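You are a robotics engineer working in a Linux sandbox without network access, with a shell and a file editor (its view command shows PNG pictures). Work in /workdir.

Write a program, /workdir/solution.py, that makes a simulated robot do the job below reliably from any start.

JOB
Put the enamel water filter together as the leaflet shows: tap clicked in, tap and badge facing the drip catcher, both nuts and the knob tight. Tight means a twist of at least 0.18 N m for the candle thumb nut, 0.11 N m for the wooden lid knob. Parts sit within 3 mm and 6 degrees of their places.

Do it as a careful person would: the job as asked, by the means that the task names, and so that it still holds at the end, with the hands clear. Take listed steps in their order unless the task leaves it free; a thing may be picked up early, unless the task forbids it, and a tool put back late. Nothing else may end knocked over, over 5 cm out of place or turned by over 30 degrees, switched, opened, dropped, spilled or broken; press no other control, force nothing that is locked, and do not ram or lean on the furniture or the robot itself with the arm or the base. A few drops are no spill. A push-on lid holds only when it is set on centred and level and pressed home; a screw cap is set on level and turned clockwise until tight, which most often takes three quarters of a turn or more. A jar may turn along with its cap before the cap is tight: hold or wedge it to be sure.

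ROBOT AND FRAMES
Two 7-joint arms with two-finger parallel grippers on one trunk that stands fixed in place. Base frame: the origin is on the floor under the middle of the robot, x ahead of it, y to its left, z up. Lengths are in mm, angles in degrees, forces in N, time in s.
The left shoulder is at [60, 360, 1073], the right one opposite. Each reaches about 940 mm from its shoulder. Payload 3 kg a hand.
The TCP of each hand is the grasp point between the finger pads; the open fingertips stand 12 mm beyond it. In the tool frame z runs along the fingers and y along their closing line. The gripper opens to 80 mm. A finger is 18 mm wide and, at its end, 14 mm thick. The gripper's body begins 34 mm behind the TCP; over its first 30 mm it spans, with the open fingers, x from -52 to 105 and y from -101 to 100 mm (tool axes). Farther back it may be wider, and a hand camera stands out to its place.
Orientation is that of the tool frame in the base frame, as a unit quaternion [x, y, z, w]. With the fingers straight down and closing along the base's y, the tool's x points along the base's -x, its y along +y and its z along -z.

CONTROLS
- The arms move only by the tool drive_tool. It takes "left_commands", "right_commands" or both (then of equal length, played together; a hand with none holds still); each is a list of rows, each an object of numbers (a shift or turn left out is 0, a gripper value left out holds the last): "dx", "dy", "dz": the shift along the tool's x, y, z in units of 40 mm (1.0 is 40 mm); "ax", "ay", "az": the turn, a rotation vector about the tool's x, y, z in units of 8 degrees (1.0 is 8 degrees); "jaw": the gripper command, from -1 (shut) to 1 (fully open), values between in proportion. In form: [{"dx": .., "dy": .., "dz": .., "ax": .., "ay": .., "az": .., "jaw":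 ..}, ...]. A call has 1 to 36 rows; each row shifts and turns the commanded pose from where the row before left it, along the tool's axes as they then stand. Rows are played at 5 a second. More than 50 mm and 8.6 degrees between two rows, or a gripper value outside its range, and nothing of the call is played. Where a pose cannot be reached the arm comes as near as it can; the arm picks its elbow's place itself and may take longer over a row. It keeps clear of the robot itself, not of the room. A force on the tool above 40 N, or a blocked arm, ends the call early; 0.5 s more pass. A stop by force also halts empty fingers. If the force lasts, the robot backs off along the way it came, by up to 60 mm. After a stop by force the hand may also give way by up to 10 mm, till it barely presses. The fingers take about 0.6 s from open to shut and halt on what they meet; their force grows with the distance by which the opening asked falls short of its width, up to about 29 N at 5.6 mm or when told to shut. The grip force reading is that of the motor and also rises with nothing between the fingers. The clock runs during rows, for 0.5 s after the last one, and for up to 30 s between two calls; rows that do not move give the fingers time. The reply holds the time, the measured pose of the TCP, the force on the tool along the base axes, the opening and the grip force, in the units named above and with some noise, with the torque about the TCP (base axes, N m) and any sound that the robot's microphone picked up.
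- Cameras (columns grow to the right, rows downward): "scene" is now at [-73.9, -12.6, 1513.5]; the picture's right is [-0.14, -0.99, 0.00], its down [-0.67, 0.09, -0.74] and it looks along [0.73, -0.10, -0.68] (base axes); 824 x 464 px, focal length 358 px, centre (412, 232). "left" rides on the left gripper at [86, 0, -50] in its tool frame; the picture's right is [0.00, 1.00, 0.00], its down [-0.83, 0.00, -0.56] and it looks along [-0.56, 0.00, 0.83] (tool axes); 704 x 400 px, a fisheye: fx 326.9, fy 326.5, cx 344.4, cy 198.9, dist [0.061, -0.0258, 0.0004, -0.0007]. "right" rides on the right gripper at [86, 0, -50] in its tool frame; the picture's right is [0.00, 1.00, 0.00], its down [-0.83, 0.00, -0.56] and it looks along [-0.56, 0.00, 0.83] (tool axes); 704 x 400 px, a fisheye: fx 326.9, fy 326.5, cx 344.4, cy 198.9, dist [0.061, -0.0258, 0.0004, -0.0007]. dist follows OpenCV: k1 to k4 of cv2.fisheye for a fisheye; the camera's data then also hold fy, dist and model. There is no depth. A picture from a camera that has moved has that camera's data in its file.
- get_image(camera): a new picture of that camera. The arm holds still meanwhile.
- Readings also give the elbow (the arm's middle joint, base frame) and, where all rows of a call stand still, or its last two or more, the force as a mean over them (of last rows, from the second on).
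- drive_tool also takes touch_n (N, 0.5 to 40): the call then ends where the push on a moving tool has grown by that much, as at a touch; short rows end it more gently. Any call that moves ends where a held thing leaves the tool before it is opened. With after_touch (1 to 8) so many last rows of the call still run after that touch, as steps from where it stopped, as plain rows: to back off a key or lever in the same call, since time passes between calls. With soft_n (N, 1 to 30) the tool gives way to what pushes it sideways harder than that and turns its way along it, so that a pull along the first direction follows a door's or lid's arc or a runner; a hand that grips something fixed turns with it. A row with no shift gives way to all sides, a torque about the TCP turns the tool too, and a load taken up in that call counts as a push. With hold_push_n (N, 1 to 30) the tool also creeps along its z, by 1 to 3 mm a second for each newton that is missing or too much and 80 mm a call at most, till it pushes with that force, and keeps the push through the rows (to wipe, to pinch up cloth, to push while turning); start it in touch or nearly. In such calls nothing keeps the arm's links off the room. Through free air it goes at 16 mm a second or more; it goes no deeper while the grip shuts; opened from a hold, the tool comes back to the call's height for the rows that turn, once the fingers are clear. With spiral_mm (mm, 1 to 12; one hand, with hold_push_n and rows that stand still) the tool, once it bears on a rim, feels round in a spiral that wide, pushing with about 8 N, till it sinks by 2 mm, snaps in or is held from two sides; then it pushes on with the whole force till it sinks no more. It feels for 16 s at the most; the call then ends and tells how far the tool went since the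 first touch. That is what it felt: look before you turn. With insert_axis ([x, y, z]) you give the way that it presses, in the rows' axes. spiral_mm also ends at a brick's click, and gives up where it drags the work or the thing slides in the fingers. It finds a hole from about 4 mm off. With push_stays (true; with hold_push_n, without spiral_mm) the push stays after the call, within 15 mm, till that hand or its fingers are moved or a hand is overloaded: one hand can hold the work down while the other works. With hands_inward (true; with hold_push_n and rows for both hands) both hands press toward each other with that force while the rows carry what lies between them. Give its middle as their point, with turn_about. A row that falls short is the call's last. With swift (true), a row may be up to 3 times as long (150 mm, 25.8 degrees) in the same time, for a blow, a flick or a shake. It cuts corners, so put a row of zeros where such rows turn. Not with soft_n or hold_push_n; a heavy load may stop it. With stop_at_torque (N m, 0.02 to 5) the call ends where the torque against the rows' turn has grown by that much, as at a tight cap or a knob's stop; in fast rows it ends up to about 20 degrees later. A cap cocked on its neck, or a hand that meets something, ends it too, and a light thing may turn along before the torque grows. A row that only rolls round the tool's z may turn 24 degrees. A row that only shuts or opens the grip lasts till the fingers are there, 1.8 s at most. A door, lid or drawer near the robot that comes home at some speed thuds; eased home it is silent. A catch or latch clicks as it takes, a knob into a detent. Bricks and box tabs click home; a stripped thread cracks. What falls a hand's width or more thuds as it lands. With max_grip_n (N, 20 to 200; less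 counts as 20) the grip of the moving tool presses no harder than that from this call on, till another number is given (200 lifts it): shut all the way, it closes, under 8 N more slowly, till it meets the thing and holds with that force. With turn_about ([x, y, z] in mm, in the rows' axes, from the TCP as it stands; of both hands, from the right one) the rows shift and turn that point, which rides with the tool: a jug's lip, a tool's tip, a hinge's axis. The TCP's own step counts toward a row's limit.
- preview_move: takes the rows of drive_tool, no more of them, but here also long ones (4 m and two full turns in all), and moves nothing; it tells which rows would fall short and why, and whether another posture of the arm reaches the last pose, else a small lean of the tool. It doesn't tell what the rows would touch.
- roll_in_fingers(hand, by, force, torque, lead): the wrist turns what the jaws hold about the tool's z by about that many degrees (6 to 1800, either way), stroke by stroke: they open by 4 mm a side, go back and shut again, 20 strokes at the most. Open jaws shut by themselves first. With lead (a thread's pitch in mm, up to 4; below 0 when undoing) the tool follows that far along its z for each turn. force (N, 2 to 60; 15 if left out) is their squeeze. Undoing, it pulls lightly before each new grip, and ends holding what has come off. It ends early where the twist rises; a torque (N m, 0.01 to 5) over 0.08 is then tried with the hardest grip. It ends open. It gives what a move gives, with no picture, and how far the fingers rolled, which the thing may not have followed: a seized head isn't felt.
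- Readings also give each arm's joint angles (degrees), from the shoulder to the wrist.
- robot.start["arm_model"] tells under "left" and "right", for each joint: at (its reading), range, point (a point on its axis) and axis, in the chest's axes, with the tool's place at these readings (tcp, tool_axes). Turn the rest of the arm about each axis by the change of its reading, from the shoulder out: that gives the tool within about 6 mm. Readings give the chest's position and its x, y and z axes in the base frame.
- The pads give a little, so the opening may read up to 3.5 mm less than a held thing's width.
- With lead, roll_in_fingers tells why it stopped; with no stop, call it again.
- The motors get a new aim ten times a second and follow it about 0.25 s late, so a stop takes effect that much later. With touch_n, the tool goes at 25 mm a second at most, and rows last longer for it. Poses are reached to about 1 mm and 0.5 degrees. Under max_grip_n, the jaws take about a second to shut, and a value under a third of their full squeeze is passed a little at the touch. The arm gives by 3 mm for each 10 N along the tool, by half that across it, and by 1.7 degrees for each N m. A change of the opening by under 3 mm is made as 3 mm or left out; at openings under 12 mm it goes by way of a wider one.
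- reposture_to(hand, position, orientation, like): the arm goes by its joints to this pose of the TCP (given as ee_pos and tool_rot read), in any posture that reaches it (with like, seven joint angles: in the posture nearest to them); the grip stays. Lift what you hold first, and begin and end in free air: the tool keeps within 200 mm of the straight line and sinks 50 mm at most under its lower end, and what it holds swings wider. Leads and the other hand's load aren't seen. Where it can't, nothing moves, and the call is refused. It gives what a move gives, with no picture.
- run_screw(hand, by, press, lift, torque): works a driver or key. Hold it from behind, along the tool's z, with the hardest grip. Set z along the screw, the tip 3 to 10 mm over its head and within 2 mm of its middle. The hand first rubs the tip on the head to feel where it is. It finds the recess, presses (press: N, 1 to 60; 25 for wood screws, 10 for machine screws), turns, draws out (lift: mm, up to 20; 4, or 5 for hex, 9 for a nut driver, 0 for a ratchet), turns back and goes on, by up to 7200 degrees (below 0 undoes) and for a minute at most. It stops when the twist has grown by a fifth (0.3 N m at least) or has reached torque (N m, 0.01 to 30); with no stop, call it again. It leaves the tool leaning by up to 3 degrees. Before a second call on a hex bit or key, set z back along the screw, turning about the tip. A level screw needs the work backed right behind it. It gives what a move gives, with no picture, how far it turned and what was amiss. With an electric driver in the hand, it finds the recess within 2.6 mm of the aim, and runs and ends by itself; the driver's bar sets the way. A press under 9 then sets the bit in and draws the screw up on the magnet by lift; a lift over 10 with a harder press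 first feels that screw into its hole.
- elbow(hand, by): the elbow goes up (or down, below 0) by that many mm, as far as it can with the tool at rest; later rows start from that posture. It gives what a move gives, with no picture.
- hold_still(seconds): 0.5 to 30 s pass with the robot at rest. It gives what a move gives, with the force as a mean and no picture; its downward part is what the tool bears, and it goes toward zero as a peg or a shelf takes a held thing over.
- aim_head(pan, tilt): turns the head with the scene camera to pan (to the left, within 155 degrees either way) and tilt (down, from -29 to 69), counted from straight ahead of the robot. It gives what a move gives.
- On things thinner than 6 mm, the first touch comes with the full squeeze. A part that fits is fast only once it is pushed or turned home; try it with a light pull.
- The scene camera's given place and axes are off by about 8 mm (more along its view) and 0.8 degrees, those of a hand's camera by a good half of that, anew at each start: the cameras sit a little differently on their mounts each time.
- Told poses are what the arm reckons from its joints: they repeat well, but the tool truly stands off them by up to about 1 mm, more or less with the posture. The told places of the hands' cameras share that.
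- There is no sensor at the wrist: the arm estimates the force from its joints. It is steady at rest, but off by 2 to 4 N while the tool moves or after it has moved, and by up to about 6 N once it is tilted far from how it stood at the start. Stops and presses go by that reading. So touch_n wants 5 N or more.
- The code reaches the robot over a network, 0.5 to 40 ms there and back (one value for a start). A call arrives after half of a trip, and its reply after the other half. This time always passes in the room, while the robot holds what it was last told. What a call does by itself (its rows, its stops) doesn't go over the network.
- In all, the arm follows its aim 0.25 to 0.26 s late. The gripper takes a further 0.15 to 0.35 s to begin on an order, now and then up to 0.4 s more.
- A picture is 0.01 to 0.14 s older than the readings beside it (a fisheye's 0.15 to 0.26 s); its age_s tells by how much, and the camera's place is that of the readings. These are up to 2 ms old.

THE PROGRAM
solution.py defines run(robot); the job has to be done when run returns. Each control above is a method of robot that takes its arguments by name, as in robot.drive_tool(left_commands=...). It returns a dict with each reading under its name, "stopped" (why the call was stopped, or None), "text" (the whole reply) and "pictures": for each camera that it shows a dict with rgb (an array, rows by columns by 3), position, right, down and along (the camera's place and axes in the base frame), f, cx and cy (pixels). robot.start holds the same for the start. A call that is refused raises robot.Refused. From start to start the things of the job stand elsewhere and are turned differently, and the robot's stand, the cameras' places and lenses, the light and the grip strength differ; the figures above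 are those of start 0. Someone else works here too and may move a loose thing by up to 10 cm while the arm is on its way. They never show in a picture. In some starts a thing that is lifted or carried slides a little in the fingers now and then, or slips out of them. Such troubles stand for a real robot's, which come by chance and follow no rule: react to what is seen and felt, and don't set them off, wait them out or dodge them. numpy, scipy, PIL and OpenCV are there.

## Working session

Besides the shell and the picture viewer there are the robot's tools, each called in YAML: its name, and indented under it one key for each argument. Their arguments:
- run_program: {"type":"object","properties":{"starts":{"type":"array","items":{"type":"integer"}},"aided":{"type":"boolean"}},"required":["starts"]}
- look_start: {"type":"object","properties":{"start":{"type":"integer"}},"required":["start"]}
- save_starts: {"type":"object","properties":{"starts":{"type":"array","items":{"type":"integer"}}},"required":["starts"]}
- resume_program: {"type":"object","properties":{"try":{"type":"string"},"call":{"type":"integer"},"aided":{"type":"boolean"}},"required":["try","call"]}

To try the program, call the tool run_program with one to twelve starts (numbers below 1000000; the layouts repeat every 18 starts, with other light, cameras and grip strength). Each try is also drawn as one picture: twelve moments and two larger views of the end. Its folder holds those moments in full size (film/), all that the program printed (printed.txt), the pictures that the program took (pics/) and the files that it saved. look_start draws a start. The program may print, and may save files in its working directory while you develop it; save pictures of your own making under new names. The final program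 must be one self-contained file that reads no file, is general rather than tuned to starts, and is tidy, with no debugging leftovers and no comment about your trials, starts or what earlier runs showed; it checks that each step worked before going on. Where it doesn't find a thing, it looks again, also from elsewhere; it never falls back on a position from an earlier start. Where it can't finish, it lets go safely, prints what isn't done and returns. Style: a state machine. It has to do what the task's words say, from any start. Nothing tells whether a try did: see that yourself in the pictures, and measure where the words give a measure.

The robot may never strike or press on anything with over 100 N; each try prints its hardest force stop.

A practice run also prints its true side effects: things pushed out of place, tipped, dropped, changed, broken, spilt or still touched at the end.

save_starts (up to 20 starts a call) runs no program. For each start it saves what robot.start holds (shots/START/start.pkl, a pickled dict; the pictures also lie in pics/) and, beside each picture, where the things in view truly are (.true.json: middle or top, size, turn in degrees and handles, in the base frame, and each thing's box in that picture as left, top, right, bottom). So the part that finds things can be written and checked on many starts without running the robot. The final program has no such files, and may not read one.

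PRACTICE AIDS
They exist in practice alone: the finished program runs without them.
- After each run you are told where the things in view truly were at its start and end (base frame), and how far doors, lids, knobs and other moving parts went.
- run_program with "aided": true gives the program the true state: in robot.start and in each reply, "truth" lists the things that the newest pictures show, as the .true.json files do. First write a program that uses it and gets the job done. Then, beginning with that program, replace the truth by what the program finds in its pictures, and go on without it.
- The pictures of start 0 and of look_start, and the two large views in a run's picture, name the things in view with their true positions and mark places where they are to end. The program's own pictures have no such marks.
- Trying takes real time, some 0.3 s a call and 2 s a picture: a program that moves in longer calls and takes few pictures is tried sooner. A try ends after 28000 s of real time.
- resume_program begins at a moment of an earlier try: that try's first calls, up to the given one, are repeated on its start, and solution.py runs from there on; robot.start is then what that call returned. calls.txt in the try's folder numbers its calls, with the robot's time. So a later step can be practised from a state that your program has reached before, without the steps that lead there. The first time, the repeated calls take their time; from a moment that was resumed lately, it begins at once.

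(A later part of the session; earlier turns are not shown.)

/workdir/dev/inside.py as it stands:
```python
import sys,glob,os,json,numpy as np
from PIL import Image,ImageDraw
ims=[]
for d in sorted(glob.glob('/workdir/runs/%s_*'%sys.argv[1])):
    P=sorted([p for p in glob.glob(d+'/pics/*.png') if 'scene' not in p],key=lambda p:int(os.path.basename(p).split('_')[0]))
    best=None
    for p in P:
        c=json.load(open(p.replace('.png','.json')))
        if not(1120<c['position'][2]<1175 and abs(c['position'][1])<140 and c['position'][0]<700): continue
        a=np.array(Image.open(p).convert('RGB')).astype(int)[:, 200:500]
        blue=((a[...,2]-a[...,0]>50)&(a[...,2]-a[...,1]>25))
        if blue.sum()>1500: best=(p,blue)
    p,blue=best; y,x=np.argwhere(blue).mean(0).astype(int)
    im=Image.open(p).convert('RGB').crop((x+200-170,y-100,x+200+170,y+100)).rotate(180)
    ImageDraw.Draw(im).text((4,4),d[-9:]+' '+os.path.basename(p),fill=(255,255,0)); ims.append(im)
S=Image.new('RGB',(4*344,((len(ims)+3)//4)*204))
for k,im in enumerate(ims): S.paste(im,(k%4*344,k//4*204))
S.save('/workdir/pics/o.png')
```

```bash
cd /workdir && cmp solution.py final_d.py && cmp solution.py runs/094_start9013/solution.py && echo same && cat runs/094_start9002/printed.txt && python3 dev/inside.py 094 2>&1 | tail -2
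```

```text
same
place_stand: the fingers did not close on the candle seal
place_candles: the filter candle is no longer in the fingers
stand_up: no hand can take the fallen filter candle
stand_up: no hand can take the fallen filter candle
stand_up: no hand can take the fallen filter candle
stand_up: no hand can take the fallen filter candle
stand_up: no hand can take the fallen filter candle
stand_up: no hand can take the fallen filter candle
Not done: lid, filter candle, lid knob, thumb nut, thumb nut
```

View /workdir/runs/094_start9002/film.png

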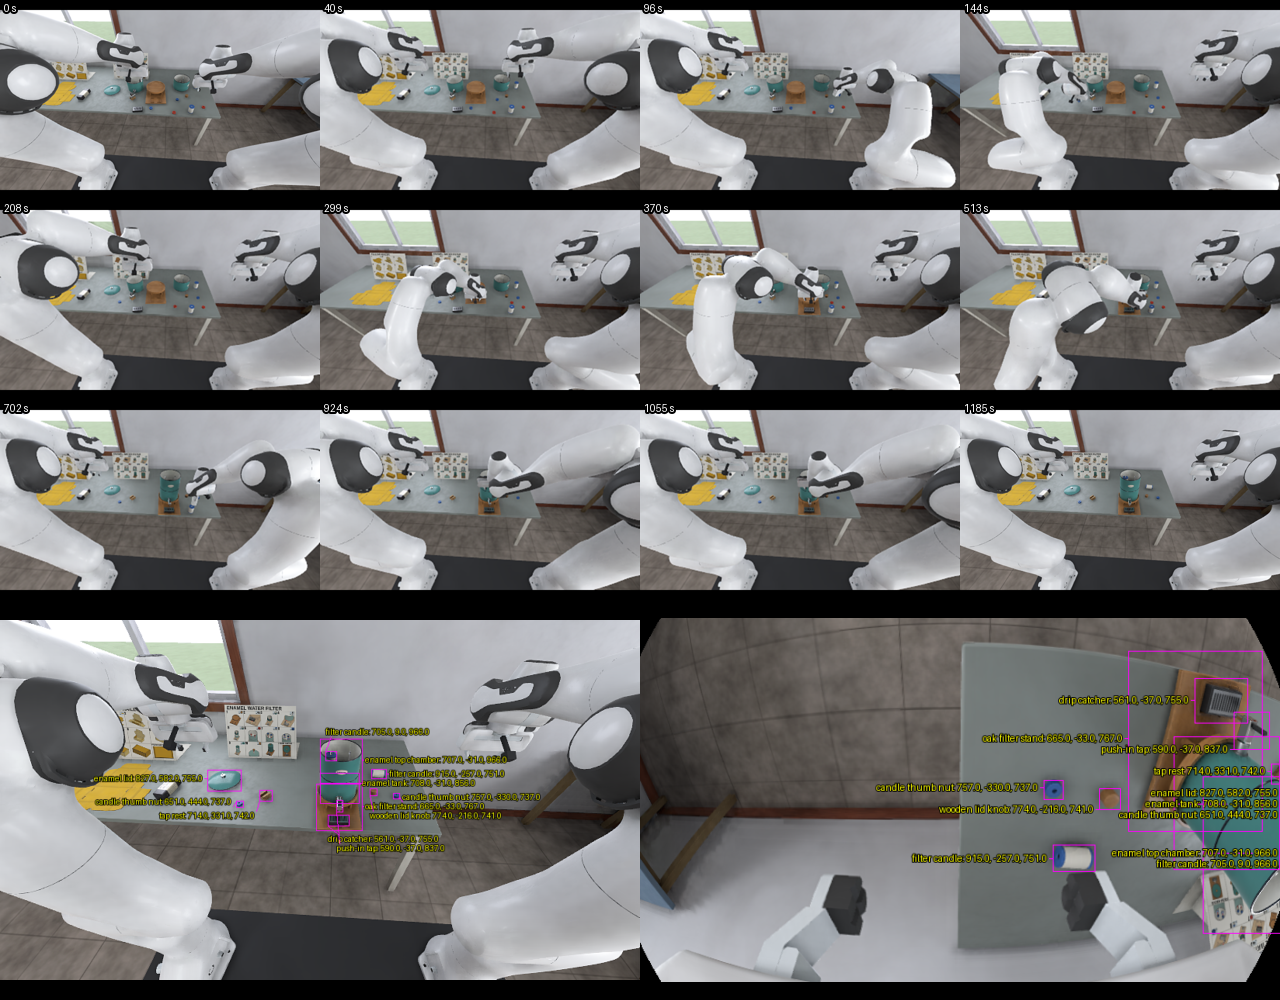

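View /workdir/pics/o.png

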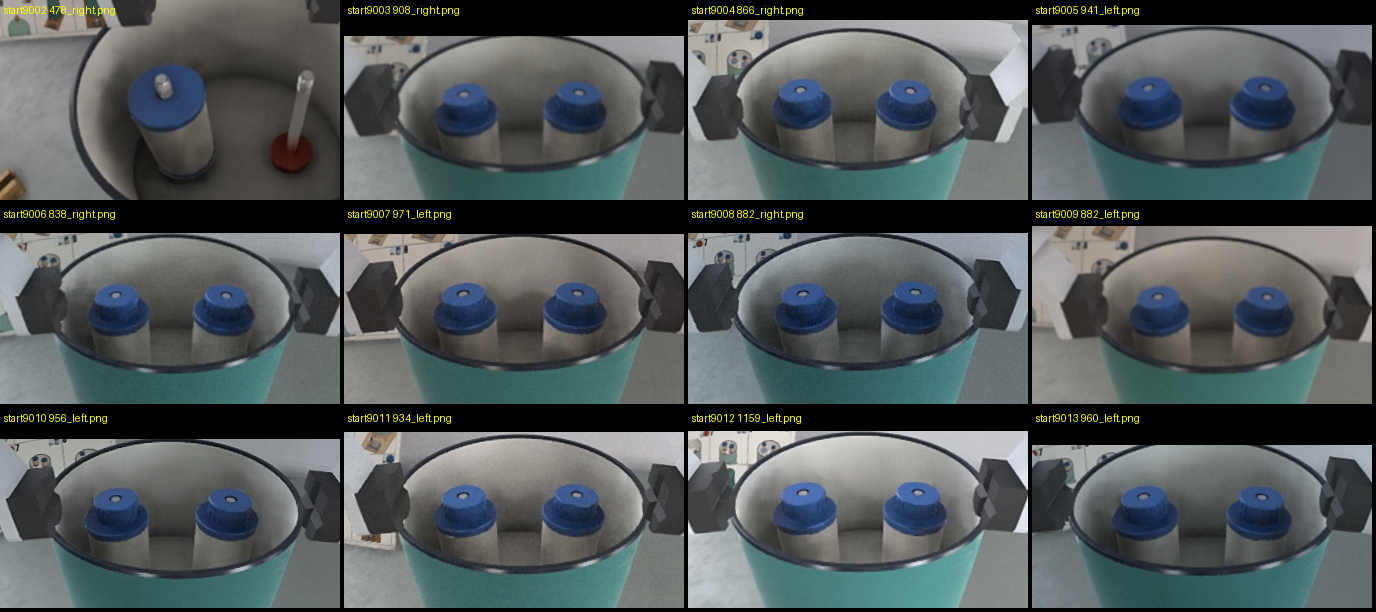

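```bash
cd /workdir && python3 dev/unused.py && awk 'length>120' solution.py | wc -l && grep -nE '\bopen\(|pickle|truth|debug|experiment|_log|imread|np\.load|json|sleep|TODO|trial' solution.py; grep -nE '^(import|from) ' solution.py; grep -nE '^\s*#' solution.py | grep -v -e '-----' | cut -c1-140; cat runs/093_*/printed.txt runs/094_*/printed.txt | sort | uniq -c; grep -lE 'no longer in' runs/093_*/printed.txt runs/094_*/printed.txt | wc -l
```

```text
[] 2221
0
7:import collections
8:import contextlib
9:import functools
10:import itertools
12:import cv2
13:import numpy as np
14:from scipy import ndimage
15:from scipy.spatial.transform import Rotation
699:# What a fallen part becomes in a quarter turn, and by how many degrees the hand has to roll it for that.
1066:# The gripper as spheres (x, y, z, radius) in the tool frame; a finger's y counts from its pad.
1072:# The forearm as spheres (share of the way from wrist to elbow, offset to the left, radius).
1232:# The table's edges and the leaflets at its back bound the room for the work.
1234:# With the stand at this depth, both hands reach over the whole filter.
1236:# From this high over any grip the fingertips clear a standing candle.
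1749:# A thread ends at top in its base's frame and takes its part travel mm above the part's place.
1750:# The fingers hold the part at grip over its foot. It counts as tight after two twists (N m) above firm
1751:# or one above sure; both lie above the twist that is asked for by more than the reading's noise.
1755:# A tap that slides in the fingers sinks (mm) and lets its stem droop (degrees) in about this proportion.
1757:# The drip catcher, tipped about its near edge.
      1 Not done: lid, filter candle, lid knob, thumb nut, thumb nut
     23 The water filter is put together.
      3 place_candles: the filter candle is no longer in the fingers
      1 place_candles: the fingers did not close on the filter candle
      2 place_catcher: the drip catcher is no longer in the fingers
      1 place_lid: the lid is no longer in the fingers
      1 place_stand: the fingers did not close on the candle seal
      1 place_tank: the tank is no longer in the fingers
      6 stand_up: no hand can take the fallen filter candle
      1 stand_up: the filter candle is no longer in the fingers
      1 the top chamber has slid in the fingers and is taken anew
7
```

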